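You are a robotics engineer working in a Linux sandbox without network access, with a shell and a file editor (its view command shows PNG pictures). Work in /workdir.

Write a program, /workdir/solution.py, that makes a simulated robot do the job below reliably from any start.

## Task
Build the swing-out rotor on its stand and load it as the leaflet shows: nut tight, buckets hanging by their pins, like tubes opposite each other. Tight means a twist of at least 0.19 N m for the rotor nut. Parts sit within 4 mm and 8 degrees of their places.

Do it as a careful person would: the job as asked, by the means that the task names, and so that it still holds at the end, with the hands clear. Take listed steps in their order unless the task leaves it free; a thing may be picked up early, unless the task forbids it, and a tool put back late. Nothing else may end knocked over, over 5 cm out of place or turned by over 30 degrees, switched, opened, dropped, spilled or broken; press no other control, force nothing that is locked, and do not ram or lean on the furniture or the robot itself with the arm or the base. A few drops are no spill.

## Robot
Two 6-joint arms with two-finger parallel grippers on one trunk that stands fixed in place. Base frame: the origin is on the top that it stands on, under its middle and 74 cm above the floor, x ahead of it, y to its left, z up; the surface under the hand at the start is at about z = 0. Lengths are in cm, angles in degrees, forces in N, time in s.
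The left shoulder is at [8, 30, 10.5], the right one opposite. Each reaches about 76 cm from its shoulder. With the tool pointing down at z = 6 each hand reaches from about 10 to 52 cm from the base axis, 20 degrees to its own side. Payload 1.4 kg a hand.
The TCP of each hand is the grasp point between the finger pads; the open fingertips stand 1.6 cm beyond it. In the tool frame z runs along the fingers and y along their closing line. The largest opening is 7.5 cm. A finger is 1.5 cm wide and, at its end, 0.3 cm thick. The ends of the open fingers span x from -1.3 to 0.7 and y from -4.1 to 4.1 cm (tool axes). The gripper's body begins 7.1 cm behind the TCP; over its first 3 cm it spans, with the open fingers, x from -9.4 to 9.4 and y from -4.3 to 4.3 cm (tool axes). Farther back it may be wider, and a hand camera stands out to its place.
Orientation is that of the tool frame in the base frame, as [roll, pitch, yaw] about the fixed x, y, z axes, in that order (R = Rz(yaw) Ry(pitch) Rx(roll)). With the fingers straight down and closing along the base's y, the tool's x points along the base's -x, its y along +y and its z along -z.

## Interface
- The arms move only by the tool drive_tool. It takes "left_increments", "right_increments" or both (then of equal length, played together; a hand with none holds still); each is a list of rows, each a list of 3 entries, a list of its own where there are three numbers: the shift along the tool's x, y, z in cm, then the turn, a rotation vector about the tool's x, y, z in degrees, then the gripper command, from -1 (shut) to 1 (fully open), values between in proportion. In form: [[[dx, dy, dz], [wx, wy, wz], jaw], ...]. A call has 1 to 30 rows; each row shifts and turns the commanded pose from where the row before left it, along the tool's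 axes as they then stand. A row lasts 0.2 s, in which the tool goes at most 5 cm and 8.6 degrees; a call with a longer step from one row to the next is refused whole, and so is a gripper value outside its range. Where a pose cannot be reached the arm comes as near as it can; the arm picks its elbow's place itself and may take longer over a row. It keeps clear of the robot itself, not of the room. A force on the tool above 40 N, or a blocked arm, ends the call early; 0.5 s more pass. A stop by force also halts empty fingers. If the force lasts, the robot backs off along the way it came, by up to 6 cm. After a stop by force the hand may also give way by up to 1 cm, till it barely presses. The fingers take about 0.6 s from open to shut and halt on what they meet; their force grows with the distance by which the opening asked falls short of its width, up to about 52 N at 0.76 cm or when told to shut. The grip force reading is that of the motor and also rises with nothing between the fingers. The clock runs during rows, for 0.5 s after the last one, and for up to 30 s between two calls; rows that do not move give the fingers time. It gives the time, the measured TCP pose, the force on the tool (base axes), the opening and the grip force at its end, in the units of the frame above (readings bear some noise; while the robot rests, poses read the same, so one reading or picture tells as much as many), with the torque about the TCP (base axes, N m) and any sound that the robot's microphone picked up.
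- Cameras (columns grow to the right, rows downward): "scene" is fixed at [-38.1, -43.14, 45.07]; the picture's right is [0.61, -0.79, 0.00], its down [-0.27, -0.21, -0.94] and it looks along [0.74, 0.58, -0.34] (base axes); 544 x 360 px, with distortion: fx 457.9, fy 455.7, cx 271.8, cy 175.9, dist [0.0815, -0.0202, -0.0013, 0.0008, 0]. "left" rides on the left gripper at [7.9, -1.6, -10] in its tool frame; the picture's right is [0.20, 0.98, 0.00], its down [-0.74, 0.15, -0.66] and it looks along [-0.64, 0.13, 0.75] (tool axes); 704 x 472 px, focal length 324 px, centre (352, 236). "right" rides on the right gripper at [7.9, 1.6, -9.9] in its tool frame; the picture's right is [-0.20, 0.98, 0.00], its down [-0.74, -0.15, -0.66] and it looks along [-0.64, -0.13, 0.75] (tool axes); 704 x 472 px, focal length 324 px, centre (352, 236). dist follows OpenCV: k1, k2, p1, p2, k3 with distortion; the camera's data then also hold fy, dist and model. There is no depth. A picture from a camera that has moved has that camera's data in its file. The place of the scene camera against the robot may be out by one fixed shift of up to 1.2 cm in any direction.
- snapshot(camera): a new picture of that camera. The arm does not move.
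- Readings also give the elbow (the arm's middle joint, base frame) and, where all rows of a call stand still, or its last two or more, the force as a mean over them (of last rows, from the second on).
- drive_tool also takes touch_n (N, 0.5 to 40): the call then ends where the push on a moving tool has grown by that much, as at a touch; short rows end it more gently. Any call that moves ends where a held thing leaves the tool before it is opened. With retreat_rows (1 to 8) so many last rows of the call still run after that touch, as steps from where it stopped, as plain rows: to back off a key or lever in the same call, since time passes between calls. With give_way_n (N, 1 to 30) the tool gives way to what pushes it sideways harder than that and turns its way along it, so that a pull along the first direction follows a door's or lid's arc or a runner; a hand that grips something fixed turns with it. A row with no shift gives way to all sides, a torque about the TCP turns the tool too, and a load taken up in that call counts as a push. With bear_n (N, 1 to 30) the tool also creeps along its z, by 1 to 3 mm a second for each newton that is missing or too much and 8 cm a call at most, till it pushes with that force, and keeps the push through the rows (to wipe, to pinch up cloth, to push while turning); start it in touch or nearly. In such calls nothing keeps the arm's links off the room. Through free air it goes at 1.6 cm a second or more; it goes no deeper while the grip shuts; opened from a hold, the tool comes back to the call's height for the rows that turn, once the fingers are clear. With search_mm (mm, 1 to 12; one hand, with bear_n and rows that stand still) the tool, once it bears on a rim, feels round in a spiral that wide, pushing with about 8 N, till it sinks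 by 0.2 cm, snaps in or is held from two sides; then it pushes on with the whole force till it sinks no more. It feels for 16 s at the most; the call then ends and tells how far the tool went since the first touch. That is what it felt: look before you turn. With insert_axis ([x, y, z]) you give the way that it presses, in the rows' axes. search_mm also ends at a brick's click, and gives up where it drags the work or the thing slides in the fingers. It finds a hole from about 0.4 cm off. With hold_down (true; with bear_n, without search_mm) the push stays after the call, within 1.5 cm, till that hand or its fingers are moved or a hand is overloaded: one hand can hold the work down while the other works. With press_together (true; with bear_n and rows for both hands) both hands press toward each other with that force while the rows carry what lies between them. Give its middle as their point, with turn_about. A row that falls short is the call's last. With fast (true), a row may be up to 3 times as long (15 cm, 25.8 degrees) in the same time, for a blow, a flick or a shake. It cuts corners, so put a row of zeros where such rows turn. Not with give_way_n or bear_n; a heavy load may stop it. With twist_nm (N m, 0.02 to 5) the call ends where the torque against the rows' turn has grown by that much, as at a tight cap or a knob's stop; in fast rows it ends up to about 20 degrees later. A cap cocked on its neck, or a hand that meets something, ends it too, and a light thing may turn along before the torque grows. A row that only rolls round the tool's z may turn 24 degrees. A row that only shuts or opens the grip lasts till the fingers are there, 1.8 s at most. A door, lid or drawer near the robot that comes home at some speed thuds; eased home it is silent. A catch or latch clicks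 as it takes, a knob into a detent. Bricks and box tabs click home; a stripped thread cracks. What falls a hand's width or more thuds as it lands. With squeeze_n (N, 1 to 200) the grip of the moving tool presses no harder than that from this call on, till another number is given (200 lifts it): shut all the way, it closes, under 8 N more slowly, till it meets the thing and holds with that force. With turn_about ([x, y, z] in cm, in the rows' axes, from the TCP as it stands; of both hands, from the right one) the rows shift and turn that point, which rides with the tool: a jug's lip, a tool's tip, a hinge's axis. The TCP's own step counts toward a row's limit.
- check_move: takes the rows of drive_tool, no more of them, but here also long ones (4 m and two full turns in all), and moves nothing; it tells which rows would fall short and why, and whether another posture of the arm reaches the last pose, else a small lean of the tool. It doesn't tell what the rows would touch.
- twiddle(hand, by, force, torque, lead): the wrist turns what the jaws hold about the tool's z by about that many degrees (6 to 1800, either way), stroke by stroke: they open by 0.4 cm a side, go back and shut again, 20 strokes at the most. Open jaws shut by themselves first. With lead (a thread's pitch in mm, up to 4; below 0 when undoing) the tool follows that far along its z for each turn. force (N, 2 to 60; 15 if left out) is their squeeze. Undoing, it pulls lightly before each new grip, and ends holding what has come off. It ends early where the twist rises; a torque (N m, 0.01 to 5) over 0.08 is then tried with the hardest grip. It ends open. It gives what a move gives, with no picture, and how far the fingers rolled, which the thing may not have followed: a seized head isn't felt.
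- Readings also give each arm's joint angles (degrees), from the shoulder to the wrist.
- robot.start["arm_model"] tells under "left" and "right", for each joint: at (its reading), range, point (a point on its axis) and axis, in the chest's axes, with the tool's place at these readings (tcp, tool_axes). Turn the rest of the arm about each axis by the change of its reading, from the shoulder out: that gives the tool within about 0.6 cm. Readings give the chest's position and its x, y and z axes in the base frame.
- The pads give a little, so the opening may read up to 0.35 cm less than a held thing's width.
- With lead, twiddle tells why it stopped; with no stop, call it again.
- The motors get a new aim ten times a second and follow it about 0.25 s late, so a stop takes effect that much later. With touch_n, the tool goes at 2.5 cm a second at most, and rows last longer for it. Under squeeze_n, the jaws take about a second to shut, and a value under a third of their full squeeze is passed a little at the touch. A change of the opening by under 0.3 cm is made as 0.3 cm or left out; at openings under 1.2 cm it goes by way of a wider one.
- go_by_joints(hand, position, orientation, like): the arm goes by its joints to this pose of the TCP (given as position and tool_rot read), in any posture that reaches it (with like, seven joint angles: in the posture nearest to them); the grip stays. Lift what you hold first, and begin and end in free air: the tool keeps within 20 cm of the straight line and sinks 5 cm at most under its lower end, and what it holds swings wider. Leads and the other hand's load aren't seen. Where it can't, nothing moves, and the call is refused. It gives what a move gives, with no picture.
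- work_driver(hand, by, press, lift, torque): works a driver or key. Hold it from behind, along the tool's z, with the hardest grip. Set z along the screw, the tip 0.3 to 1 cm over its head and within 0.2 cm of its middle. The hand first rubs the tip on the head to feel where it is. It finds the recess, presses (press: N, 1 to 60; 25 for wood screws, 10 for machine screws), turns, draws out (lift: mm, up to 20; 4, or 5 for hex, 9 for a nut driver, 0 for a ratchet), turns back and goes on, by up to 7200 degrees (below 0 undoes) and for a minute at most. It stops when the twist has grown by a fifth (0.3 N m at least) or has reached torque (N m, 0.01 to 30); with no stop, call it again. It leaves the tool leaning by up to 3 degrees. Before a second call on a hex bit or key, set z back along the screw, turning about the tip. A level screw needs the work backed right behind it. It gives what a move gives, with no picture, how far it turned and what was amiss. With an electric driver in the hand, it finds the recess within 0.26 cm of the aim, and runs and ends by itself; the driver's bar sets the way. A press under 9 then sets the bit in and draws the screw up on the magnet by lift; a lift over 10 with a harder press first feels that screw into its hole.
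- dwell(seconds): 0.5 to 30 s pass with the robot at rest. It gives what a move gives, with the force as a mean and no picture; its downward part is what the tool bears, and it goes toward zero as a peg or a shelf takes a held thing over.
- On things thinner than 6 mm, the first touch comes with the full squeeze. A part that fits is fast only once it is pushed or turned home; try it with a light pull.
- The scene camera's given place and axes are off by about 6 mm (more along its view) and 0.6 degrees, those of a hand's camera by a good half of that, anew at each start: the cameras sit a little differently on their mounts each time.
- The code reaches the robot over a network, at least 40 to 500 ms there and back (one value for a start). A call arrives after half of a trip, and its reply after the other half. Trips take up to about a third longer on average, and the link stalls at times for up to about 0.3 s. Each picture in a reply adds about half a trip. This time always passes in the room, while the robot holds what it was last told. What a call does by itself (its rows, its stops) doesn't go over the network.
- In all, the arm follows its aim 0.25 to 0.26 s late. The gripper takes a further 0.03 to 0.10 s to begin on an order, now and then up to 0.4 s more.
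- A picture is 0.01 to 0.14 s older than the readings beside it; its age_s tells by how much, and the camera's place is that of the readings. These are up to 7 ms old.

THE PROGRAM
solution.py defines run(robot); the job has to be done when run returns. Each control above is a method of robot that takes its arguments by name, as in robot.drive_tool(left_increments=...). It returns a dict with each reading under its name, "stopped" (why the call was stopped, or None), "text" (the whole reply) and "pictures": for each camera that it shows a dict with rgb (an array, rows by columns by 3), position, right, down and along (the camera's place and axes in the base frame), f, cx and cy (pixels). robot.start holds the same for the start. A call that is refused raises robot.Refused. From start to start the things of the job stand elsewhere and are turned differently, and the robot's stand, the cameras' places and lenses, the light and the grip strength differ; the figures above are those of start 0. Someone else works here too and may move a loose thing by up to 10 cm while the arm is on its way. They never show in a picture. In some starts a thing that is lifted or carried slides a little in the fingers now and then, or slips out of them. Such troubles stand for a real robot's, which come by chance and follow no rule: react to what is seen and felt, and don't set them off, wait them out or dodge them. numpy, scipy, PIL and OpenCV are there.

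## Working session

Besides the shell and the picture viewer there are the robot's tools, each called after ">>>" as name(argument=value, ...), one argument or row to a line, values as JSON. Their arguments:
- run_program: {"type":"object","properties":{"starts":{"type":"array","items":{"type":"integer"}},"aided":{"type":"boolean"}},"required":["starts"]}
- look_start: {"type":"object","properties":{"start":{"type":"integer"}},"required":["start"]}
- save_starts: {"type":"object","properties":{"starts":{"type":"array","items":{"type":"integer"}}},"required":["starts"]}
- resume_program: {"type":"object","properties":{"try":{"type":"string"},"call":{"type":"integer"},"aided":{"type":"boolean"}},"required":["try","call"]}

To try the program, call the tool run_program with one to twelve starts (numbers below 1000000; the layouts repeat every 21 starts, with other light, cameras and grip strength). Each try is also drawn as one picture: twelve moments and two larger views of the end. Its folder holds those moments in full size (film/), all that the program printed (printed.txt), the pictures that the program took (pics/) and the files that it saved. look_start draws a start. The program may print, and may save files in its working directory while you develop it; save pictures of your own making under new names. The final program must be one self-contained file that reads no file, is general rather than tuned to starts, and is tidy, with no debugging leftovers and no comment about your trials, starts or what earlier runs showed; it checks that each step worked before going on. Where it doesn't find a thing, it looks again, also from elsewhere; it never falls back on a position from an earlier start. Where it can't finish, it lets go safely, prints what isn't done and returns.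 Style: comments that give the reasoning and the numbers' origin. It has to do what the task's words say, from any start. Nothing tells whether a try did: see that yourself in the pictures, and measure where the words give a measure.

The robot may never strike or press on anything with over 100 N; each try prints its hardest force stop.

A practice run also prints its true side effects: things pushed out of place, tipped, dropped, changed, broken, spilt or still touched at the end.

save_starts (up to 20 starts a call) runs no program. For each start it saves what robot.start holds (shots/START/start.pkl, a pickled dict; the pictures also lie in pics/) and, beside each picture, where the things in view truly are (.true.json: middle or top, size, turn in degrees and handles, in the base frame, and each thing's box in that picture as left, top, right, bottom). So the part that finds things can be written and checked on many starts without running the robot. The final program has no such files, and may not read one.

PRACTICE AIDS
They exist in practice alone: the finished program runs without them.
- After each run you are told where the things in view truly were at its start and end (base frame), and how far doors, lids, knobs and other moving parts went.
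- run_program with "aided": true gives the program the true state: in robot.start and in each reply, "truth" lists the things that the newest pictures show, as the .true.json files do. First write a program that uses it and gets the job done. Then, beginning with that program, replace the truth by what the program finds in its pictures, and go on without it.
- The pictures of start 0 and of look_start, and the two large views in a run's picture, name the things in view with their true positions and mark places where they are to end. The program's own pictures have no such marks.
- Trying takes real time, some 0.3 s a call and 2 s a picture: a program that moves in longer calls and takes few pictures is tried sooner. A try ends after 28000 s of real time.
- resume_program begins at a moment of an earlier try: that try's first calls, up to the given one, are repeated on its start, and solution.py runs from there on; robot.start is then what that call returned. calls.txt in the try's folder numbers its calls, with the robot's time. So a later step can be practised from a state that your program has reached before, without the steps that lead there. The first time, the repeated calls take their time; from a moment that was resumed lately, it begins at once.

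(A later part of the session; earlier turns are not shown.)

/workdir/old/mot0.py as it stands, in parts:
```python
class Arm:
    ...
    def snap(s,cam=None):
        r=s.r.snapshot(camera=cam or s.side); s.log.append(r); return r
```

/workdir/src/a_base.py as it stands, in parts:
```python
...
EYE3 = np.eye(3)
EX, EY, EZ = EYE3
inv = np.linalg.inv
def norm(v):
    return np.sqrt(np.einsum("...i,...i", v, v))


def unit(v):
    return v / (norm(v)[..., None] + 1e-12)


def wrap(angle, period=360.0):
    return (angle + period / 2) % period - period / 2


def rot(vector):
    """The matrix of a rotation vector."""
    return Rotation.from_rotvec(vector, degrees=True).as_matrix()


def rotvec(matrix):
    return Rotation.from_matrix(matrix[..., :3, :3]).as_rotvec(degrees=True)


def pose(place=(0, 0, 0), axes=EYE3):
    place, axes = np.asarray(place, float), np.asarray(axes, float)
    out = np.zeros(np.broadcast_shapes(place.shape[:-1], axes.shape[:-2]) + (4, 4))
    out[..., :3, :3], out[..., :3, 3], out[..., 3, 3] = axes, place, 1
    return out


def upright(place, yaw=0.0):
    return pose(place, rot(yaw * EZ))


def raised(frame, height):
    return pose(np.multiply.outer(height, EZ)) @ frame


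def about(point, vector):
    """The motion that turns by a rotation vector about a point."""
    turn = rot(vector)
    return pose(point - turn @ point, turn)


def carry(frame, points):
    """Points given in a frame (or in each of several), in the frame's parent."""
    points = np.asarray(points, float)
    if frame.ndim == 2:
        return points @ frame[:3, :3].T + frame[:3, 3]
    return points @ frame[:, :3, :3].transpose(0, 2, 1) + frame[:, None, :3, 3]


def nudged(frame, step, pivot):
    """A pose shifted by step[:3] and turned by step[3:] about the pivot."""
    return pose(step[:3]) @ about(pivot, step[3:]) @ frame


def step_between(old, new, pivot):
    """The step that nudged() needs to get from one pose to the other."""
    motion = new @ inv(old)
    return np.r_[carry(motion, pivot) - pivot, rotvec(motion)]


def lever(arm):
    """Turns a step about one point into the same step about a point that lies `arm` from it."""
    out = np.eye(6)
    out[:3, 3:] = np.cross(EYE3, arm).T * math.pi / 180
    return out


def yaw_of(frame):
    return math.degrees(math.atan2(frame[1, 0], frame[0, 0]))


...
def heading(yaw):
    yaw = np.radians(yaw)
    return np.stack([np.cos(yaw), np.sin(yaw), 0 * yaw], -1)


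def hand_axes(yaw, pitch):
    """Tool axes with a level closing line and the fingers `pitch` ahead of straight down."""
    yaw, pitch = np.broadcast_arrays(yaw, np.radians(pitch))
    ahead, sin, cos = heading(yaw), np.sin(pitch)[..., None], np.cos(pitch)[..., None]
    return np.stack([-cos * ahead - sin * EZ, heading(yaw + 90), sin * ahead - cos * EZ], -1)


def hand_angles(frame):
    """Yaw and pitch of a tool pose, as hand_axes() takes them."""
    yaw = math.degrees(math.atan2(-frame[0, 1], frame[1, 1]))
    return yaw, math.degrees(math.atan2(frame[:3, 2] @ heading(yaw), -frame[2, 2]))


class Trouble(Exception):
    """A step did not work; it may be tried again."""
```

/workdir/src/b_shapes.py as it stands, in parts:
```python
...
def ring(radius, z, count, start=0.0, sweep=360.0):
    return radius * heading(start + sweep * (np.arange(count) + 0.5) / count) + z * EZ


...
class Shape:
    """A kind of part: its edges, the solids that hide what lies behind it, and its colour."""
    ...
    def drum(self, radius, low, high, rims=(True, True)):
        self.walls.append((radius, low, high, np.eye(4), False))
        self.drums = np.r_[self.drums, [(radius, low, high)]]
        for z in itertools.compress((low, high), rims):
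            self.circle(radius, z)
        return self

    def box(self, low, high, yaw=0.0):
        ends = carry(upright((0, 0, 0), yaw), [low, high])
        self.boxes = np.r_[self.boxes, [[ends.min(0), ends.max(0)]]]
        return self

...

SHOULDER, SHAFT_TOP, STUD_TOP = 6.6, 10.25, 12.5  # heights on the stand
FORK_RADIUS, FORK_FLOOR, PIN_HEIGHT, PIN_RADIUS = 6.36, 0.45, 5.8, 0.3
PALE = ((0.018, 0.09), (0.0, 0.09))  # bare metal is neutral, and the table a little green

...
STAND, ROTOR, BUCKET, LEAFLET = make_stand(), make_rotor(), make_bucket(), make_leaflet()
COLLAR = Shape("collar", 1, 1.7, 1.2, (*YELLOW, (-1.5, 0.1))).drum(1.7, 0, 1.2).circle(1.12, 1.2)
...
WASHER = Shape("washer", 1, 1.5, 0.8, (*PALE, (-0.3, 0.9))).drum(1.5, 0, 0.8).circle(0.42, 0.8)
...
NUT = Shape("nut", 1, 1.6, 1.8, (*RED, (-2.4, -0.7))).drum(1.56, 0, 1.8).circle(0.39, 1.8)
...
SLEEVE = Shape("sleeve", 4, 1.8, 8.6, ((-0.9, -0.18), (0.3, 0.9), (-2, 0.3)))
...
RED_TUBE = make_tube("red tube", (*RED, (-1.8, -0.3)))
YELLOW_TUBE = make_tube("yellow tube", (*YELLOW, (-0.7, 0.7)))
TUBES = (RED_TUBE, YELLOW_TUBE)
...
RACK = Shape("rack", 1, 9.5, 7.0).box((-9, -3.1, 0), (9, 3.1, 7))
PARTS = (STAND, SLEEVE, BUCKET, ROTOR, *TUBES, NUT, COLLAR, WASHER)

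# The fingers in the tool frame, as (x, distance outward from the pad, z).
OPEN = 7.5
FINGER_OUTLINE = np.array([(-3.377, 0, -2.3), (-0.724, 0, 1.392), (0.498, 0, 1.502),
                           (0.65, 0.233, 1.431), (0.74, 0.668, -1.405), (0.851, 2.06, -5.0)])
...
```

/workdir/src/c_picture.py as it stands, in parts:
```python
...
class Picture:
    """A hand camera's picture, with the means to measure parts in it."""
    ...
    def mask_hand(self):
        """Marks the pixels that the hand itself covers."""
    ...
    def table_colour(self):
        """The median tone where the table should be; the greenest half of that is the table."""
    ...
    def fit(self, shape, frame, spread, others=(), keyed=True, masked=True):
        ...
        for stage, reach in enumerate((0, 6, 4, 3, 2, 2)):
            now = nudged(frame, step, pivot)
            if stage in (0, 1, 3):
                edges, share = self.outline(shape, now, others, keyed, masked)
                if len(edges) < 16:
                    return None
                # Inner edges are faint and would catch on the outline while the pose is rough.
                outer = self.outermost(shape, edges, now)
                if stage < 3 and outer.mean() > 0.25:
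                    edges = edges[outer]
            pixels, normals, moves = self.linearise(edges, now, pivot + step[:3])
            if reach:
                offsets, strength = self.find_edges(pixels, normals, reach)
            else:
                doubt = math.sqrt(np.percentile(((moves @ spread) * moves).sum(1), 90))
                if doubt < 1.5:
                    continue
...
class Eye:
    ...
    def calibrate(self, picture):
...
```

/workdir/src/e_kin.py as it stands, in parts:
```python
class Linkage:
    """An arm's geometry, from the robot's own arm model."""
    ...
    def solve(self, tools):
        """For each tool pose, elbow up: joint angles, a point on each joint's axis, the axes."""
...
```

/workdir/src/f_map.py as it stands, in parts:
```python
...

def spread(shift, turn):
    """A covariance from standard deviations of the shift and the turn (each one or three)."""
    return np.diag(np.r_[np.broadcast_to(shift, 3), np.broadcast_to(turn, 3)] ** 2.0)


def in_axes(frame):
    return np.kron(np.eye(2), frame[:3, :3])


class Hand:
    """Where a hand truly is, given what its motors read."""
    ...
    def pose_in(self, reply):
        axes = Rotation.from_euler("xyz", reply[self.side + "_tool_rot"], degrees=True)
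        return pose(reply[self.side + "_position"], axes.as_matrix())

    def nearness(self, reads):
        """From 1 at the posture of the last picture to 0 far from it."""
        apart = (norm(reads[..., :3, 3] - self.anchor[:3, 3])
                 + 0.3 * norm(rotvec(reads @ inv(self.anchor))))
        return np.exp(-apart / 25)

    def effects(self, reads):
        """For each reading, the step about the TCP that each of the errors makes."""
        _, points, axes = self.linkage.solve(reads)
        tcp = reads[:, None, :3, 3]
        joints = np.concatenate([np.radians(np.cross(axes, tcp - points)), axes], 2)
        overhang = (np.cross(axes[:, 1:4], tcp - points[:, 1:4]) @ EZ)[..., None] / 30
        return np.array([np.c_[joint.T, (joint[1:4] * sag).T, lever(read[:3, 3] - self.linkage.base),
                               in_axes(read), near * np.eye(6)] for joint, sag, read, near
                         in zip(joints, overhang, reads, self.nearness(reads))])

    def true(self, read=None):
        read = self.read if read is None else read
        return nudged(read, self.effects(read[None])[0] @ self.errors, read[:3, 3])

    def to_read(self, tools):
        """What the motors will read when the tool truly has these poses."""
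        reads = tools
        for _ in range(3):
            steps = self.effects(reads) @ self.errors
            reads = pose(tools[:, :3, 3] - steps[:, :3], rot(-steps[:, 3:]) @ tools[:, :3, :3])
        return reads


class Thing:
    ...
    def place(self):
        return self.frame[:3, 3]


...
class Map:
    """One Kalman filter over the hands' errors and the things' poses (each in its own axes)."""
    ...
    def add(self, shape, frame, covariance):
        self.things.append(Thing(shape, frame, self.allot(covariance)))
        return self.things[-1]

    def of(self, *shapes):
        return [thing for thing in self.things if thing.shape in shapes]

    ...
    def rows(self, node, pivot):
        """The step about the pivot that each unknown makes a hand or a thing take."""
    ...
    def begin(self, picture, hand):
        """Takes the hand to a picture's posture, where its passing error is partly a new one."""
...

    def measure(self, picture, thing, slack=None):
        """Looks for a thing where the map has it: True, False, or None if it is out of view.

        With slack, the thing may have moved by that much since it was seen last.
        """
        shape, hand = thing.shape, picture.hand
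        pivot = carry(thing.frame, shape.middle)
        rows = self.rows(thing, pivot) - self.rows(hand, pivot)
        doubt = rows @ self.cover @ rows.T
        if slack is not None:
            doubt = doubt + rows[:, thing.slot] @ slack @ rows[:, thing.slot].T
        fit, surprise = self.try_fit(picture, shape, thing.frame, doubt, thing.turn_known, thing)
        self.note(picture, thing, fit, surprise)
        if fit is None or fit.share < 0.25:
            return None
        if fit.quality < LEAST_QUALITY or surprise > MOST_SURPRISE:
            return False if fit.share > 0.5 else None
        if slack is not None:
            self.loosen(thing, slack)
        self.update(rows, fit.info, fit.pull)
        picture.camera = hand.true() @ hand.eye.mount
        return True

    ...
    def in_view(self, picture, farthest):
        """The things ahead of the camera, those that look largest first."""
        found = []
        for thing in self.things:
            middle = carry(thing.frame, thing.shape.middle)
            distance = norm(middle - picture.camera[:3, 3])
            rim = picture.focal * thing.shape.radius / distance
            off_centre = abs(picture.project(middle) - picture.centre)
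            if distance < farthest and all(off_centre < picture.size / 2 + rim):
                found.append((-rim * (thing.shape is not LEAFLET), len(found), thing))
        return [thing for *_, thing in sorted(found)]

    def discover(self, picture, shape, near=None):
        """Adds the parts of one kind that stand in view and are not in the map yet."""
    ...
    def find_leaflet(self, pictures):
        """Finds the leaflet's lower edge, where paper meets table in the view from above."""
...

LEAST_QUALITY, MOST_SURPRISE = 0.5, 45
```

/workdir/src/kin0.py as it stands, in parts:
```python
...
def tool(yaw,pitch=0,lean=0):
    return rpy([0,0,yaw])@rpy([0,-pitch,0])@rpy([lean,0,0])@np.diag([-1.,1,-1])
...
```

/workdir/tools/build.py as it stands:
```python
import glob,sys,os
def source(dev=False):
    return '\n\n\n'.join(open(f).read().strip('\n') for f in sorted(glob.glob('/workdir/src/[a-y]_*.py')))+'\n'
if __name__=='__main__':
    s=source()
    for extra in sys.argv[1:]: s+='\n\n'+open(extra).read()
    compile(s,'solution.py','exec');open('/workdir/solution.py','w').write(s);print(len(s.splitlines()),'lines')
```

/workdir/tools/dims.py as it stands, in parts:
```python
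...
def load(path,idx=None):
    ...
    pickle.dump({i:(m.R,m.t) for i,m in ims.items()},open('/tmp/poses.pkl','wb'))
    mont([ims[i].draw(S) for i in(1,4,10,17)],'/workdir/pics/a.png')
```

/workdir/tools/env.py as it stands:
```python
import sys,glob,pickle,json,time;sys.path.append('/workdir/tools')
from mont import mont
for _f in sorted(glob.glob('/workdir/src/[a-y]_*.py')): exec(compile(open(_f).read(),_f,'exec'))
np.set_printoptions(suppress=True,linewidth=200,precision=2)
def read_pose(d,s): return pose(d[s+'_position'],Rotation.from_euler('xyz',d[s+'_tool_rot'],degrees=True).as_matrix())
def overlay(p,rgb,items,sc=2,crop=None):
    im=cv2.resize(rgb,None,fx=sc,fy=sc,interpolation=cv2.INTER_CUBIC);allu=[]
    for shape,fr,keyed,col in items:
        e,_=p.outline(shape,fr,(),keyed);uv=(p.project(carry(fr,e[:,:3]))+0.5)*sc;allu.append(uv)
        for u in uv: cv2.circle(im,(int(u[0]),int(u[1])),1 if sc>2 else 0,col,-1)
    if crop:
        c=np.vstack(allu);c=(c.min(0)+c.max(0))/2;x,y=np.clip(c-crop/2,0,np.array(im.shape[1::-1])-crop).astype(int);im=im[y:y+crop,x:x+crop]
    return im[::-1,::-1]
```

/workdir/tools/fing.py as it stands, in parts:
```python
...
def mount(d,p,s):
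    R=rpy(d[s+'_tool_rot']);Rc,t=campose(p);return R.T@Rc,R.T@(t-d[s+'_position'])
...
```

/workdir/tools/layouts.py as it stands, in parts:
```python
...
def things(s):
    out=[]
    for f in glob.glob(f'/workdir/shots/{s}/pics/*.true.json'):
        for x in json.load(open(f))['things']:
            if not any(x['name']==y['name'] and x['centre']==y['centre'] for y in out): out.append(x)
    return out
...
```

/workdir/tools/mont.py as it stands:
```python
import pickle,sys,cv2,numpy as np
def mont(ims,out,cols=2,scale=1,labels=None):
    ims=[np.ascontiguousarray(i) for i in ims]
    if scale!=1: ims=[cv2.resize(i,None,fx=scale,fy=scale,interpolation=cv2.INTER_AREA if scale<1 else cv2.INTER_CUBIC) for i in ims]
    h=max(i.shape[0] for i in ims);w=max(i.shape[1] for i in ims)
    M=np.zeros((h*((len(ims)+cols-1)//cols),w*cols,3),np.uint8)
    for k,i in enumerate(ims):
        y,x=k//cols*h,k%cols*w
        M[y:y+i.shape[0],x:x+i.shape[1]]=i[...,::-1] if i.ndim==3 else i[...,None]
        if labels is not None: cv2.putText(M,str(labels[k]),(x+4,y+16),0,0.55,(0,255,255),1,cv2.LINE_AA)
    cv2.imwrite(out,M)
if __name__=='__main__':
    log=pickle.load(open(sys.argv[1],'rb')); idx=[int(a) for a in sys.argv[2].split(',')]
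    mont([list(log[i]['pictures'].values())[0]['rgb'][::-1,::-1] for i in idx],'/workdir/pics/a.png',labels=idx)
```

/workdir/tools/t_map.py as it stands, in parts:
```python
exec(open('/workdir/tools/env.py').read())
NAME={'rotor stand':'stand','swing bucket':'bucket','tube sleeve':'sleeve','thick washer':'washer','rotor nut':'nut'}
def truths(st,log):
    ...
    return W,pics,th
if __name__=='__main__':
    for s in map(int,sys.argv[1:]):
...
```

```bash
cd /workdir; sed -i 's/if stage < 3 and outer.mean() > 0.25:/if stage < 3 and outer.mean() > 0.25 and shape is not ROTOR:/' src/c_picture.py; python3 - <<'E'
exec(open('/workdir/tools/env.py').read())
for s in (21,24,27):
    st,log=pickle.load(open(f'runs/007_start{s}/log.pkl','rb'))
    K=Linkage(st,'left');print(s,st['left_position'],st['left_tool_rot'])
    G=[(az,20,17,5) for az in (15,65,100,-35,-85)]+[(az,28,25,25) for az in (-45,-12,22,55)]
    for (az,r,z,p),e in zip(G,log):
        T=pose(K.base*[1,1,0]+r*heading(az)+z*EZ,hand_axes(az,p));R=read_pose(e['read'],'left')
        print('  ',az,step_between(T,R,T[:3,3]).round(2),(K.solve(R[None])[0]-K.solve(T[None])[0])[0].round(1))
E
```

```text
21 [39.61, 29.53, 11.21] [-179.7, -1.0, -180.0]
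   15 [ 0.4  -0.23  0.04  0.13 -0.48 -0.2 ] [ 0.8  0.3 -0.4 -0.4  0.1  0.6]
   65 [ 0.08 -0.04  0.07  0.22  0.23 -0.17] [ 0.5 -0.1 -0.1  0.1  0.3  0.3]
   100 [ 0.21  0.1   0.   -0.12  0.08 -0.59] [ 0.7  0.2 -0.2  0.   0.1  0.1]
   -35 [ 0.12 -0.05  0.05 -0.27  0.31 -0.23] [-0.3  0.4 -0.4  0.1 -0.4 -0.5]
   -85 [ 0.04 -0.1   0.36 -0.7  -0.06  0.  ] [-0.1 -0.3 -0.7  0.2 -0.  -0.1]
   -45 [-0.09  0.23 -0.09  0.48  0.23  0.18] [-0.1 -0.1  0.2  0.4  0.2  0. ]
   -12 [-0.1  -0.04 -0.12  0.37  0.43  0.03] [0.3 0.2 0.  0.3 0.4 0.2]
   22 [-0.03 -0.11  0.05  0.18  0.29 -0.07] [ 0.4  0.1 -0.3  0.4  0.4  0.2]
   55 [ 0.06 -0.05  0.08  0.24  0.17  0.03] [ 0.4 -0.  -0.2  0.1  0.4  0.2]
24 [39.68, 29.5, 10.31] [-179.6, -1.0, -180.0]
   15 [ 0.39 -0.01  0.07  0.27 -0.24 -0.68] [ 0.5  0.6 -0.7 -0.2  0.2 -0.2]
   65 [ 0.26  0.31  0.04  0.36  0.05 -1.08] [ 0.5  0.6 -0.6 -0.3  0.1 -0.6]
   100 [ 0.05  0.31  0.06  0.3   0.05 -0.6 ] [ 0.3  0.4 -0.5 -0.2 -0.  -0.3]
   -35 [ 0.11 -0.07 -0.02 -0.24  0.53  1.06] [-0.5  0.5 -0.4  0.1 -0.5  0.6]
   -85 [ 0.04 -0.37  0.01 -0.02  0.2   0.48] [-0.2  0.8 -0.7 -0.1 -0.2  0.3]
   -45 [-0.2   0.09 -0.18  0.55  0.16 -1.07] [ 0.2 -0.1  0.4  0.2 -0.1 -0.9]
   -12 [-0.21 -0.11 -0.17  0.2   0.47 -1.06] [ 0.3 -0.1  0.4  0.2 -0.2 -0.7]
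   22 [ 0.1  -0.27 -0.14 -0.15  0.37 -0.7 ] [ 0.6  0.2  0.1  0.1 -0.1 -0.1]
   55 [ 0.35  0.1  -0.05 -0.01  0.34 -0.67] [ 0.6  0.7 -0.6  0.   0.2 -0.2]
27 [39.66, 29.47, 11.24] [-179.4, -1.0, -179.9]
   15 [ 0.34 -0.11  0.    0.17 -0.26 -0.09] [ 0.6  0.4 -0.3 -0.3  0.1  0.5]
   65 [ 0.04  0.21  0.07  0.49 -0.12 -0.59] [ 0.   0.  -0.2 -0.3  0.  -0.6]
   100 [ 0.08  0.24  0.09  0.18  0.13 -0.69] [ 0.5  0.3 -0.5 -0.   0.1 -0.2]
   -35 [ 0.18 -0.26  0.05 -0.41  0.28  0.46] [-0.1  0.6 -0.6 -0.  -0.5  0.3]
   -85 [ 0.35 -0.41  0.13 -0.33  0.27  0.67] [-1.1  0.7 -0.9 -0.1 -0.3 -0.4]
   -45 [-0.22  0.05 -0.04  0.55  0.29 -0.42] [ 0.4  0.1 -0.2  0.6  0.1 -0.1]
   -12 [-0.22 -0.05 -0.13  0.37  0.43 -0.47] [ 0.3 -0.1  0.3  0.3  0.2 -0.2]
   22 [ 0.09 -0.22  0.07  0.3   0.23 -0.73] [ 0.7  0.2 -0.4  0.3  0.3 -0.2]
   55 [ 0.3  -0.03  0.09  0.35 -0.03 -0.52] [ 0.7  0.1 -0.3 -0.2  0.2  0. ]
```

```bash
cd /workdir; python3 - <<'E'
s=open('src/a_base.py').read()
a=s.index("    out = np.eye(6)\n");b=s.index("def yaw_of")
s=s[:a]+'''    out = np.tile(np.eye(6), (*np.shape(arm)[:-1], 1, 1))
    out[..., :3, 3:] = np.radians(np.cross(np.asarray(arm)[..., None, :], EYE3))
    return out


def in_axes(frame):
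    """Turns a step in a frame's own axes into the same step in its parent's axes."""
    out = np.zeros((*frame.shape[:-2], 6, 6))
    out[..., :3, :3] = out[..., 3:, 3:] = frame[..., :3, :3]
    return out


def between(old, new, shift=3.0, turn=6.0):
    """Poses on the straight way to a new one, at most this shift and turn apart."""
    step = step_between(old, new, old[:3, 3])
    count = int(max(norm(step[:3]) / shift, norm(step[3:]) / turn)) + 1
    return [nudged(old, step * (k + 1) / count, old[:3, 3]) for k in range(count)]


'''+s[b:]
open('src/a_base.py','w').write(s)
s=open('src/f_map.py').read()
s=s.replace('''def in_axes(frame):
    return np.kron(np.eye(2), frame[:3, :3])


''','')
a=s.index("        return np.array([np.c_[joint.T");b=s.index("    def true(self")
s=s[:a]+'''        joints = np.concatenate([joints, joints[:, 1:4] * overhang], 1).transpose(0, 2, 1)
        return np.concatenate([joints, lever(tcp[:, 0] - self.linkage.base), in_axes(reads),
                               self.nearness(reads)[:, None, None] * np.eye(6)], 2)

'''+s[b:]
s=s.replace("        for _ in range(3):\n            steps = self.effects","        for _ in range(rounds):\n            steps = self.effects").replace("def to_read(self, tools):","def to_read(self, tools, rounds=3):")
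s=s.replace("            if distance < farthest and all(","            if thing.shape.colour and distance < farthest and all(")
open('src/f_map.py','w').write(s)
s=open('src/b_shapes.py').read()
s=s.replace('''

SHOULDER, SHAFT_TOP''','''
    def distance(self, points):
        """How far points in its own frame are from its solids."""
        radius, low, high = self.drums.T[:, :, None]
        beyond = np.stack([norm(points[:, :2]) - radius,
                           np.maximum(low - points[:, 2], points[:, 2] - high)], -1)
        past = np.maximum(self.boxes[:, :1] - points, points - self.boxes[:, 1:])
        return np.r_[norm(np.maximum(beyond, 0)), norm(np.maximum(past, 0))].min(0)


SHOULDER, SHAFT_TOP''')
s=s.replace('''# The fingers in the tool frame''','''# How each part is held: its width there, the lowest height on it that the fingertips may reach
# (clear of the table, the rotor's plate, the fork or the bucket's rim), and the squeeze in N.
Grip = collections.namedtuple("Grip", "width floor squeeze")
GRIPS = {COLLAR: Grip(3.4, 0.18, 20), ROTOR: Grip(3.6, 1.38, 35), WASHER: Grip(3.0, 0.14, 20),
         NUT: Grip(3.2, 0.25, 20), BUCKET: Grip(4.0, 6.55, 25), SLEEVE: Grip(3.6, 7.45, 20),
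         RED_TUBE: Grip(2.2, 10.3, 14), YELLOW_TUBE: Grip(2.2, 10.3, 14)}

# The fingers in the tool frame''')
open('src/b_shapes.py','w').write(s)
E
cat > src/g_arm.py <<'E'
# ---------------------------------------------------------------------------- moving an arm

class Arm(Hand):
    """Drives one arm through true poses."""

    # A swing that dies away leaves each joint in the middle of its band of friction.
    SHAKE = (2.0, -1.7, 1.4, -1.1, 0.8, -0.5, 0.0)
    SHAKE_AXES = unit(np.array(list(itertools.product((1, 2, 3), range(-3, 4), range(-3, 4))), float))
    DROP = 1.0  # the last stretch of every approach leads down, so that friction acts alike

    def __init__(self, robot, side):
        super().__init__(robot.start, side)
        self.robot = robot
        self.aim = self.read  # the commanded pose, which the rows' increments add to
        self.lag = np.zeros(6)  # by how much the joints' aims must lead, coming down
        self.opening, self.squeeze = OPEN, 200
        self.gap = robot.start[side + "_finger_gap"]
        self.load = None
        self.parked = False

    def take_in(self, reply):
        self.reply = reply
        self.read, self.gap = self.pose_in(reply), reply[self.side + "_finger_gap"]

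    def play(self, aims, openings=None, **options):
        """Commands one pose a row. Returns why the robot stopped early, if it did."""
        openings = np.broadcast_to(self.opening if openings is None else openings, len(aims))
        rows, self.parked = [], False
        for aim, opening in zip(aims, openings):
            step, self.aim, self.opening = inv(self.aim) @ aim, aim, float(opening)
            rows.append([step[:3, 3].tolist(), rotvec(step).tolist(), 2 * self.opening / OPEN - 1])
        for first in range(0, len(rows), 30):
            self.take_in(self.robot.drive_tool(**{self.side + "_increments": rows[first:first + 30]},
                                               squeeze_n=self.squeeze, **options))
            if self.reply["stopped"]:
                self.aim = self.read
                return self.reply["stopped"]
        return None

    def aims_for(self, tools):
        reads = self.to_read(np.array(tools))
        steps = self.effects(reads)[:, :, :6] @ self.lag
        return pose(reads[:, :3, 3] + steps[:, :3], rot(steps[:, 3:]) @ reads[:, :3, :3])

    def run(self, aims, **options):
        """Plays aims, with further rows between those too far apart, and comes to rest."""
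        aims = [self.aim, *aims]
        stopped = self.play([*(aim for pair in zip(aims, aims[1:]) for aim in between(*pair, 4, 8)),
                             aims[-1]], **options)
        if stopped:
            raise Trouble(f"the {self.side} arm was stopped: {stopped}")

    def follow(self, tools, opening=None):
        self.opening = self.opening if opening is None else opening
        self.run(self.aims_for(tools))
        if norm(self.true()[:3, 3] - tools[-1][:3, 3]) > 2.5:
            self.aim = self.read
            raise Trouble(f"the {self.side} arm fell short")

    def rise(self, height):
        """Moves straight up, or down; slowly at first, while a part may still be in its hole."""
        self.run([raised(self.aim, math.copysign(z, height))
                  for z in [*np.arange(0.3, abs(height), 0.9), abs(height)]])

    def set_opening(self, opening):
        self.opening = min(opening, OPEN)
        self.run([self.aim])

    def shut(self, squeeze):
        self.squeeze, self.opening = squeeze, 0.0
        self.run([self.aim] * 2)

    def shake(self, aim, pivot, amounts):
        """Aims that swing about the pivot, round the axis that stirs all joints best."""
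        joints = lever(pivot - aim[:3, 3]) @ self.effects(aim[None])[0, :, :6]
        swing = self.linkage.solve(aim[None])[2][0, 1]  # the shoulder's axis
        axes = self.SHAKE_AXES @ np.array([swing, np.cross(swing, EZ), EZ])
        stir = abs(np.linalg.pinv(joints, 1e-3)[:, 3:] @ axes.T).min(0)
        axis = axes[stir.argmax()] * min(0.8 / stir.max(), 1.8)
        return [about(pivot, amount * axis) @ aim for amount in amounts]

    def arrive(self, goal, pivot, within, tries=4):
        """Comes down to a pose until the pivot, which rides with the tool, is that near its place."""
        for _ in range(tries):
            aim = self.aims_for([goal])[0]
            top = raised(aim, self.DROP)
            above = raised(self.aim, max(top[2, 3] - self.aim[2, 3], 0))
            self.run([above, top, *self.shake(top, pivot + self.DROP * EZ, self.SHAKE),
                      *raised(aim, self.DROP * np.array([0.6, 0.25, 0.08, 0]))])
            miss = step_between(self.true(), goal, pivot)
            if norm(miss[:3]) > 1.5:
                raise Trouble(f"the {self.side} hand is held back")
            joints = lever(pivot - self.read[:3, 3]) @ self.effects(self.read[None])[0, :, :6]
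            self.lag = np.clip(self.lag + np.linalg.pinv(joints, 1e-3) @ miss, -3, 3)
            if norm(miss[:3] * (1, 1, 0.5)) < within and norm(miss[3:]) < 0.6 + 6 * within:
                return
E
cat > src/h_plan.py <<'E'
# ---------------------------------------------------------------------------- planning

# Balls that fill a finger, as (x, distance outward from the pad, z, radius), and the hand behind.
FINGER_BALLS = np.array([(x, out, z, radius) for xs, out, z, radius in (
    ((-0.5, 0.35), 0.1, 1.2, 0.3), ((-1.2, -0.4, 0.35), 0.15, 0.3, 0.42),
    ((-2.0, -0.9, 0.2), 0.25, -1.0, 0.6), ((-3.1, -1.6, 0.0), 0.5, -2.5, 0.85),
    ((-5.2, -2.8, -0.3), 0.85, -4.2, 1.2), ((-7.5, -4.2, -0.7), 1.3, -6.1, 1.55)) for x in xs])
BODY_BALLS = np.array([(x, y, -9.0, 2.4) for x in (-7.2, -4.4, -1.6) for y in (-2.4, 2.4)]
                      + [(-4.4, 0, -13, 3.5), (-4.4, 0, -17, 3.8), (-8, 0, -17, 3.5), (3, 0, -12, 2)])
PAD = np.array([-0.1, 0, 0.9])  # the point of the pads that is set on a part's axis
ARM_FOOT = Shape("foot", 2, 5.6, 14.5).drum(5.6, 0, 14.5)
MAST = Shape("mast", 1, 10.0, 70.0).drum(5.2, 0, 10).box((-10, -3, 0), (1.5, 3, 70))
MAST_PLACE = (-2, 0, 0)  # the robot's camera mast, between the arms
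YAWS, PITCHES = np.arange(0, 360, 10.0), np.arange(-12, 73, 6.0)
SLACK = 1.5  # by this much the fingers open wider than a part


def grips_on(shape, frame):
    """Tool poses that hold an upright part, for each of YAWS (from its own) and PITCHES."""
    axes = hand_axes(yaw_of(frame) + YAWS[:, None], PITCHES)
    dip = (-(FINGER_OUTLINE[1:4] - PAD) @ axes[..., 2, :, None])[..., 0].max(-1)
    pad = frame[:3, 3] + np.multiply.outer(GRIPS[shape].floor + dip, frame[:3, 2])
    return pose(pad - axes @ PAD, axes)


def over_turns(merits, period):
    """For each of YAWS, the best merit among the turns that leave a part looking the same."""
    return np.max([np.roll(merits, k, 0) for k in range(0, len(YAWS), int(period // 10) or 1)], 0)


def load_balls(thing):
    """Balls that fill a held part, in the tool frame."""
    shape = thing.shape
    if shape is ROTOR:
        middles, radius = np.r_[ring(7, 0.6, 8), ring(4.2, 0.6, 8), ring(1.5, 0.6, 4)], 1.2
    else:
        radius = shape.radius + 0.5 * (shape is BUCKET)
        lowest = min(0.8 * radius, shape.height / 2)
        middles = np.outer(np.arange(lowest, shape.height, radius), EZ)
    return np.c_[carry(thing.local, middles), np.full(len(middles), radius)]


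class Planner:
    """Judges poses by reach and by room, and finds ways between them."""

    def __init__(self, world):
        self.world = world
        self.random = np.random.default_rng(0)

    def balls(self, arm, tools, gap, load=None):
        """Middles and radii of the balls that fill the arm: hand and load first, then links."""
        fingers = [(FINGER_BALLS + (0, gap / 2, 0, 0)) * (1, side, 1, 1) for side in (1, -1)]
        camera = [*arm.eye.mount[:3, 3] - 0.5 * arm.eye.mount[:3, 2], 2.3]
        own = np.vstack([*fingers, BODY_BALLS, camera, *([load_balls(load)] if load else [])])
        joints = arm.linkage.solve(tools)[1]
        links = [joints[:, k] + share * (joints[:, k + 1] - joints[:, k])
                 for k in (1, 2) for share in (0.4, 0.6, 0.8, 1.0)]
        return (np.concatenate([carry(tools, own[:, :3]), np.stack(links, 1)], 1),
                np.r_[own[:, 3], [4.2] * len(links)])

    def room(self, arm, tools, gap, load=None, skip=()):
        """For each tool pose, the least distance of arm and load from everything else."""
        middles, radii = self.balls(arm, tools, gap, load)
        hand = np.arange(len(radii)) < len(radii) - 8
        apart = np.minimum(middles[..., 2] - radii, 4.0)
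        apart[:, :2 * len(FINGER_BALLS)] += 1.0  # the fingers are meant to come near the table
        other = next(each for each in self.world.hands if each is not arm)
        solids = [(thing.shape, thing.frame, True) for thing in self.world.things
                  if thing not in skip and thing is not arm.load]
        solids += [(MAST, pose(MAST_PLACE), True),
                   (ARM_FOOT, pose(other.linkage.base * (1, 1, 0)), True),
                   (ARM_FOOT, pose(arm.linkage.base * (1, 1, 0)), hand)]
        for shape, frame, which in solids:
            reach = math.hypot(shape.radius, shape.height / 2) + radii + 2
            near = which & (norm(middles - carry(frame, shape.height / 2 * EZ)) < reach)
            if near.any():
                distance = shape.distance(carry(inv(frame), middles[near]))
                distance -= np.broadcast_to(radii, near.shape)[near] + 0.6 * (shape is LEAFLET)
                apart[near] = np.minimum(apart[near], distance)
        other_middles, other_radii = self.balls(other, other.true()[None], other.gap)
        big = other_radii > 1.1
        for middle, radius in zip(other_middles[0, big], other_radii[big]):
            if norm(tools[:, :3, 3] - middle).min() < 35:
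                apart = np.minimum(apart, norm(middles - middle) - radii - radius - 2)
        # The hand's camera stands out toward the arm's own links.
        camera = 2 * len(FINGER_BALLS) + len(BODY_BALLS)
        own = norm(middles[:, ~hand] - middles[:, camera, None]).min(1) - 6.0
        return np.minimum(apart.min(1), own)

    def leeway(self, arm, tools):
        return arm.linkage.leeway(arm.to_read(tools, 1))[0]

    def merit(self, arm, tools, lift, gap, skip):
        """How good each pose is to work at and to leave upward; -inf where it will not do."""
        shape, tools = tools.shape[:-2], tools.reshape(-1, 4, 4)
        leeway = np.minimum(self.leeway(arm, tools), self.leeway(arm, raised(tools, lift)))
        room = np.where(leeway > 1.5, 4.0, -1.0)
        for height in (0, 1.2, *np.arange(3, lift, 2.5), lift):
            fit = room > 0.3
            if fit.any():
                room[fit] = np.minimum(room[fit], self.room(arm, raised(tools[fit], height), gap,
                                                            skip=skip))
        outward = unit((tools[:, :3, 3] - arm.linkage.base) * (1, 1, 0))
        askew = np.degrees(np.arccos(np.clip((np.cross(tools[:, :3, 1], EZ) * outward).sum(1), -1, 1)))
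        pitch = np.degrees(np.arccos(np.clip(-tools[:, 2, 2], -1, 1)))
        # A steep hand sees a seat best, and one in line with its arm moves most truly.
        merit = (2 * np.minimum(room, 1.6) + 0.3 * np.minimum(leeway, 6) - (askew / 70) ** 2
                 - (pitch / 28) ** 2)
        return np.where(room > 0.3, merit, -np.inf).reshape(shape)

    @staticmethod
    def posture(arm, tool):
        """Bearing, distance, height, yaw from the bearing and pitch: the terms of a way."""
        x, y, _ = tool[:3, 3] - arm.linkage.base
        bearing, (yaw, pitch) = math.degrees(math.atan2(y, x)), hand_angles(tool)
        return np.array([bearing, math.hypot(x, y), tool[2, 3], wrap(yaw - bearing), pitch])

    @staticmethod
    def tools_at(arm, postures):
        bearing, out, height, yaw, pitch = np.array(postures, float).T
        places = arm.linkage.base * (1, 1, 0) + out[:, None] * heading(bearing)
        return pose(places + np.outer(height, EZ), hand_axes(bearing + yaw, pitch))

    @staticmethod
    def leg(start, end):
        """Postures from one to another, a row of at most 2.5 cm and 6 degrees apart."""
        change = end - start
        length = norm(change[:3] * (math.radians(max(start[1], end[1])), 1, 1))
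        turn = math.hypot(max(abs(change[0] + change[3]), abs(change[3])), change[4])
        count = int(max(length / 2.5, turn / 6)) + 1
        return start + np.outer(np.arange(1, count + 1) / count, change)

    def route(self, arm, goal, gap):
        """Tool poses that lead to the goal: straight if possible, else higher and farther in."""
        ends = np.array([arm.true(), goal])
        start, end = (self.posture(arm, tool) for tool in ends)
        end_room = self.room(arm, ends, gap, arm.load) - 0.15
        least_leeway = min(1.5, self.leeway(arm, ends).min() - 0.5)

        def free(legs):
            tools = self.tools_at(arm, np.vstack(legs))
            away = norm(tools[:, None, :3, 3] - ends[:, :3, 3])
            needed = np.minimum((end_room + 0.25 * away).min(1), 1.4)
            good = self.leeway(arm, tools) > least_leeway
            if good.any():
                good[good] = self.room(arm, tools[good], gap, arm.load) > needed[good]
            return [part.all() for part in np.split(good, np.cumsum([len(leg) for leg in legs])[:-1])]

        def stops(posture, count):
            """Postures in free air that can be reached straight from this one."""
            rise, back, unwind, tip = self.random.random((4, count)) ** np.c_[[0.8, 2.5, 2, 2]]
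            tried = posture + np.c_[self.random.normal(0, 12, count) * back,
                                    -back * (posture[1] - 20), rise * max(4, 30 - posture[2]),
                                    -unwind * posture[3], tip * (38 - posture[4])]
            return [posture, *tried[free([self.leg(posture, each) for each in tried])]]

        way = [self.leg(start, end)]
        for count in (12, 40, 120, None):
            if all(free(way)):
                return [*self.tools_at(arm, np.vstack(way))[:-1], goal]
            if count:
                ways = [[self.leg(start, a), self.leg(a, b), self.leg(b, end)]
                        for a, b in itertools.product(stops(start, count), stops(end, count))]
                ways = sorted(ways, key=lambda legs: sum(map(len, legs)))[::len(ways) // 100 + 1]
                way = next(itertools.compress(ways, free([legs[1] for legs in ways])), way)
        raise Trouble(f"no free way for the {arm.side} arm")
E
cat > src/j_job.py <<'E'
# ---------------------------------------------------------------------------- looking

# Postures for the first look round, as Planner.posture() gives them for the left arm. The
# fingertips stay over the tallest parts (12.5 cm) and well short of the leaflet.
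NEAR_RING, FAR_RING, PARKED = (17, 16.5, 0, 4), (27, 21, 0, 14), (55, 22, 23, 0, 20)
SURVEY = {"left": [(20, *NEAR_RING), (60, *NEAR_RING), (105, *NEAR_RING), (75, *FAR_RING),
                   (42, *FAR_RING), (12, *FAR_RING), (-18, *FAR_RING), (-50, *FAR_RING),
                   (-85, *NEAR_RING), (-50, *NEAR_RING), (-15, *NEAR_RING)],
          "right": [(0, *NEAR_RING), (-45, *NEAR_RING), (-90, *NEAR_RING), (-55, *FAR_RING),
                    (-22, *FAR_RING), (10, *FAR_RING), (45, *NEAR_RING)]}
SLIPPED, BUMPED = spread(0.4, 6), spread((0.5, 0.5, 0.02), (0.1, 0.1, 6))


class Lookout:
    """Keeps the map up to date, and moves the arms through it."""

    def __init__(self, robot):
        self.robot = robot
        self.arms = [Arm(robot, side) for side in ("left", "right")]
        self.world = Map(self.arms)
        self.planner = Planner(self.world)

    def snapshot(self, arm):
        return Picture(self.robot.snapshot(camera=arm.side)["pictures"][arm.side], arm.eye, arm.gap)

    @staticmethod
    def mirrored(arm, posture):
        return np.array(posture, float) * (1 if arm.side == "left" else (-1, 1, 1, -1, 1))

    def survey(self):
        """Looks round with both hands, learns their errors and maps the table."""
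        pictures = []
        for arm in self.arms:
            here = self.planner.posture(arm, arm.read)
            ways = [[(here[0], here[1], 16, here[3], 8), (here[0], 24, 19, 0, 12)]]
            ways[0] += [self.mirrored(arm, SURVEY[arm.side][0])]
            ways += [[self.mirrored(arm, posture)] for posture in SURVEY[arm.side][1:]]
            for k, way in enumerate([*ways, [self.mirrored(arm, PARKED)]]):
                legs = [self.planner.leg(*np.array(pair)) for pair in zip([here, *way], way)]
                arm.follow(self.planner.tools_at(arm, np.vstack(legs)), OPEN if k < 3 else 0.0)
                here = way[-1]
                pictures.append((self.snapshot(arm), arm))
                if k < 3:
                    arm.eye.calibrate(pictures[-1][0])
            arm.parked = True
        self.map_from(pictures)

    def map_from(self, pictures):
        world = self.world
        for picture, arm in pictures:
            picture.camera = picture.read @ arm.eye.mount
            picture.mask_hand()
            arm.eye.tones.append(picture.table_colour())
        # The first round learns the hands' errors from the parts that can't be mistaken.
        for shapes in ((STAND, SLEEVE, BUCKET), PARTS, ()):
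            if shapes is PARTS:
                world.things.clear()
                world.find_leaflet([picture for picture, _ in pictures])
            for thing in world.things:
                thing.merit = 0.0
            for picture, arm in pictures:
                world.begin(picture, arm)
                for thing in world.in_view(picture, 75):
                    seen = world.measure(picture, thing)
                    thing.merit += 0 if seen is None else 1 if seen else -0.7
                for shape in shapes:
                    world.discover(picture, shape)
                picture.colours.clear()
            for shape in PARTS:
                ranked = sorted(world.of(shape), key=lambda thing: -thing.merit)
                for rank, thing in enumerate(ranked):
                    if thing.merit <= 0 or rank >= shape.count + bool(shapes):
                        world.things.remove(thing)
        self.place_rack()

    def place_rack(self):
        """The rack is not looked for: its tubes stand in a row along its middle."""
        tubes = [tube for tube in self.world.of(*TUBES) if tube.parent is None]
        if len(tubes) == 4:
            places = np.array([tube.place * (1, 1, 0) for tube in tubes])
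            row = np.linalg.svd(places - places.mean(0))[2][0]
            frame = upright(places.mean(0), math.degrees(math.atan2(row[1], row[0])))
            rack = self.world.of(RACK) or [self.world.add(RACK, frame, spread(0, 0))]
            rack[0].local = frame

    def missing(self):
        return [shape for shape in PARTS if len(self.world.of(shape)) < shape.count]

    def look(self, arm, *wanted):
        """Takes a picture and measures all in it. Tells for each wanted thing if it was seen."""
        world, picture = self.world, self.snapshot(arm)
        world.begin(picture, arm)
        seen = {}
        for thing in world.in_view(picture, 45):
            if thing in wanted or thing.parent is None:
                seen[thing] = world.measure(picture, thing, most_surprise=20)
        for thing, was_seen in seen.items():
            if not was_seen and (thing in wanted or was_seen is False):
                seen[thing] = world.measure(picture, thing, SLIPPED if thing.parent else BUMPED)
            if seen[thing] and not thing.turn_known and norm(thing.place - picture.camera[:3, 3]) < 27:
                world.turn(picture, thing)
            if thing.parent is None and thing.shape in PARTS and seen[thing] is not None:
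                thing.merit = 1.0 if seen[thing] else min(thing.merit, 1) - 0.6
                if thing.merit < 0 and thing.shape is not STAND:
                    world.things.remove(thing)
        for shape in self.missing():
            world.discover(picture, shape)
        self.picture = picture
        return [seen.get(thing) for thing in wanted]

    def move(self, arm, goal, opening=None):
        """Takes an arm to a pose by a free way, once the other one is out of the way."""
        for other in self.arms:
            if other is not arm:
                self.park(other)
        self.travel(arm, goal, opening)

    def travel(self, arm, goal, opening=None):
        gap = arm.gap if opening is None else max(arm.gap, opening)
        arm.follow(self.planner.route(arm, goal, gap), opening)

    def park(self, arm):
        if not arm.parked:
            self.travel(arm, self.planner.tools_at(arm, [self.mirrored(arm, PARKED)])[0])
            arm.parked = True
E
python3 - <<'E'
s=open('/workdir/src/f_map.py').read()
s=s.replace("def measure(self, picture, thing, slack=None):","def measure(self, picture, thing, slack=None, most_surprise=MOST_SURPRISE):")
s=s.replace("if fit.quality < LEAST_QUALITY or surprise > MOST_SURPRISE:","if fit.quality < LEAST_QUALITY or surprise > most_surprise:")
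s=s.replace("\n\nLEAST_QUALITY, MOST_SURPRISE = 0.5, 45\n","")
s=s.replace("def spread(shift, turn):","""# A fit counts if half of its edges are found and its chi-square against the map is not too high.
LEAST_QUALITY, MOST_SURPRISE = 0.5, 45


def spread(shift, turn):""")
open('/workdir/src/f_map.py','w').write(s)
E
cat > /tmp/foot_survey.py <<'E'
import pickle
def run(robot):
    log=[];snap=robot.snapshot
    def snapshot(camera):
        r=snap(camera=camera);r['cam']=camera;r['gap']=[a for a in J.arms if a.side==camera][0].gap;log.append(r);return r
    robot.snapshot=snapshot
    J=Lookout(robot);J.map_from=lambda p:None
    try: J.survey()
    except Trouble as t: print(t)
    pickle.dump((robot.start,log,[a.reply for a in J.arms]),open('log.pkl','wb'))
E
python3 tools/build.py /tmp/foot_survey.py
```

```text
1396 lines
```

>>> run_program(
  starts=[11],
  aided=true,
)

```text
start 11: the program ran to its end; ended at 53 s after 40 calls; force stops 0; side effects: none; picture: runs/008_start11/film.png
truly, at the start (base frame, cm): rotor stand middle [38.0, 14.9, 6.3], turned 122.0 degrees; collar middle [22.2, -5.4, 0.6], turned 22.0 degrees; rotor middle [49.9, 27.9, 1.3], turned -135.0 degrees; thick washer middle [13.9, -3.8, 0.4], turned -154.0 degrees; swing bucket middle [58.8, 42.5, 4.0], turned -80.0 degrees; tube sleeve middle [21.5, 28.9, 4.3], turned -93.0 degrees; yellow tube middle [40.7, -4.4, 6.6], turned -134.0 degrees; swing bucket middle [73.5, 36.6, 4.0], turned -17.0 degrees; tube sleeve middle [47.3, 8.3, 4.3], turned 44.0 degrees; red tube middle [31.6, -14.0, 6.6], turned -134.0 degrees; swing bucket middle [73.2, 25.4, 4.0], turned 24.0 degrees; tube sleeve middle [21.0, -17.1, 4.3], turned -149.0 degrees; yellow tube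 middle [37.7, -7.6, 6.6], turned -134.0 degrees; swing bucket middle [62.1, 20.9, 4.0], turned -113.0 degrees; tube sleeve middle [2.9, -14.5, 4.3], turned -5.0 degrees; red tube middle [34.7, -10.8, 6.6], turned -134.0 degrees
truly, at the end (base frame, cm): rotor stand middle [38.0, 14.9, 6.3], turned 122.0 degrees; collar middle [22.2, -5.4, 0.6], turned 22.0 degrees; rotor middle [49.9, 27.9, 1.3], turned -135.0 degrees; thick washer middle [13.9, -3.8, 0.4], turned -154.0 degrees; swing bucket middle [58.8, 42.5, 4.0], turned -80.0 degrees; tube sleeve middle [21.5, 28.9, 4.3], turned -93.0 degrees; yellow tube middle [40.7, -4.4, 6.6], turned -134.0 degrees; swing bucket middle [73.5, 36.6, 4.0], turned -17.0 degrees; tube sleeve middle [47.3, 8.3, 4.3], turned 44.0 degrees; red tube middle [31.6, -14.0, 6.6], turned -134.0 degrees; swing bucket middle [73.2, 25.4, 4.0], turned 24.0 degrees; tube sleeve middle [21.0, -17.1, 4.3], turned -149.0 degrees; yellow tube middle [37.7, -7.6, 6.6], turned -134.0 degrees; swing bucket middle [62.1, 20.9, 4.0], turned -113.0 degrees; tube sleeve middle [2.9, -14.5, 4.3], turned -5.0 degrees; red tube middle [34.7, -10.8, 6.6], turned -134.0 degrees
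```

```bash
cd /workdir; cat > tools/replay.py <<'E'
exec(open('/workdir/tools/env.py').read())
NAME={'rotor stand':'stand','swing bucket':'bucket','tube sleeve':'sleeve','thick washer':'washer','rotor nut':'nut'}
def truths(st,log):
    th=[]
    for e in [st]+log:
        for x in e.get('truth',[]):
            n=NAME.get(x['name'],x['name']);c=np.array(x['centre'])
            if not any(m==n and norm(c-d)<1.5 for m,d,_ in th): th.append((n,c,x['yaw']))
    return th
def survey_of(path,cls=None):
    st,log=pickle.load(open(path,'rb'))[:2]
    J=(cls or Lookout)(type('R',(),{'start':st}));pics=[];A={a.side:a for a in J.arms}
    for e in log[:20]:
        a=A[e['cam']];p=Picture(e['pictures'][a.side],a.eye,e['gap']);p.rgb=e['pictures'][a.side]['rgb'];pics.append((p,a))
        if e['gap']>7: a.eye.calibrate(p)
    J.map_from(pics)
    for a in J.arms: a.parked=True;a.aim=a.read;a.gap=0
    return J,pics,truths(st,log[:20])
def report(J,th):
    out=[]
    for t in J.world.things:
        c=[(norm(c[:2]-t.place[:2])) for n,c,_ in th if n==t.shape.name]
        out.append('%s %s/%.0f'%(t.shape.name[:3],'%.1f'%min(c) if c else t.place[:2].round(),t.merit))
    print(', '.join(out),'missing',[s.name for s in J.missing()])
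if __name__=='__main__':
    for f in sys.argv[1:]:
        t=time.time();J,pics,th=survey_of(f+'/log.pkl');report(J,th);print('%.1fs'%(time.time()-t))
    mont([overlay(p,p.rgb,[(t.shape,t.frame,t.turn_known,(255,0,255)) for t in J.world.in_view(p,80)],1) for p,a in pics],'/workdir/pics/a.png',cols=5,scale=0.42)
E
python3 tools/replay.py runs/008_start11
```

```text
lea [ 57. -17.]/6, sta 0.3/11, sle 0.6/6, buc 1.1/5, buc 1.0/3, buc 1.2/3, buc 0.7/5, rot 0.5/7, sle 0.4/8, yel 0.2/6, yel 0.3/6, sle 0.3/5, red 0.2/6, red 0.2/6, col 0.2/6, was 0.2/5, sle 0.5/2, nut [ 7. 15.]/5, rac [36. -9.]/0 missing []
10.6s
```

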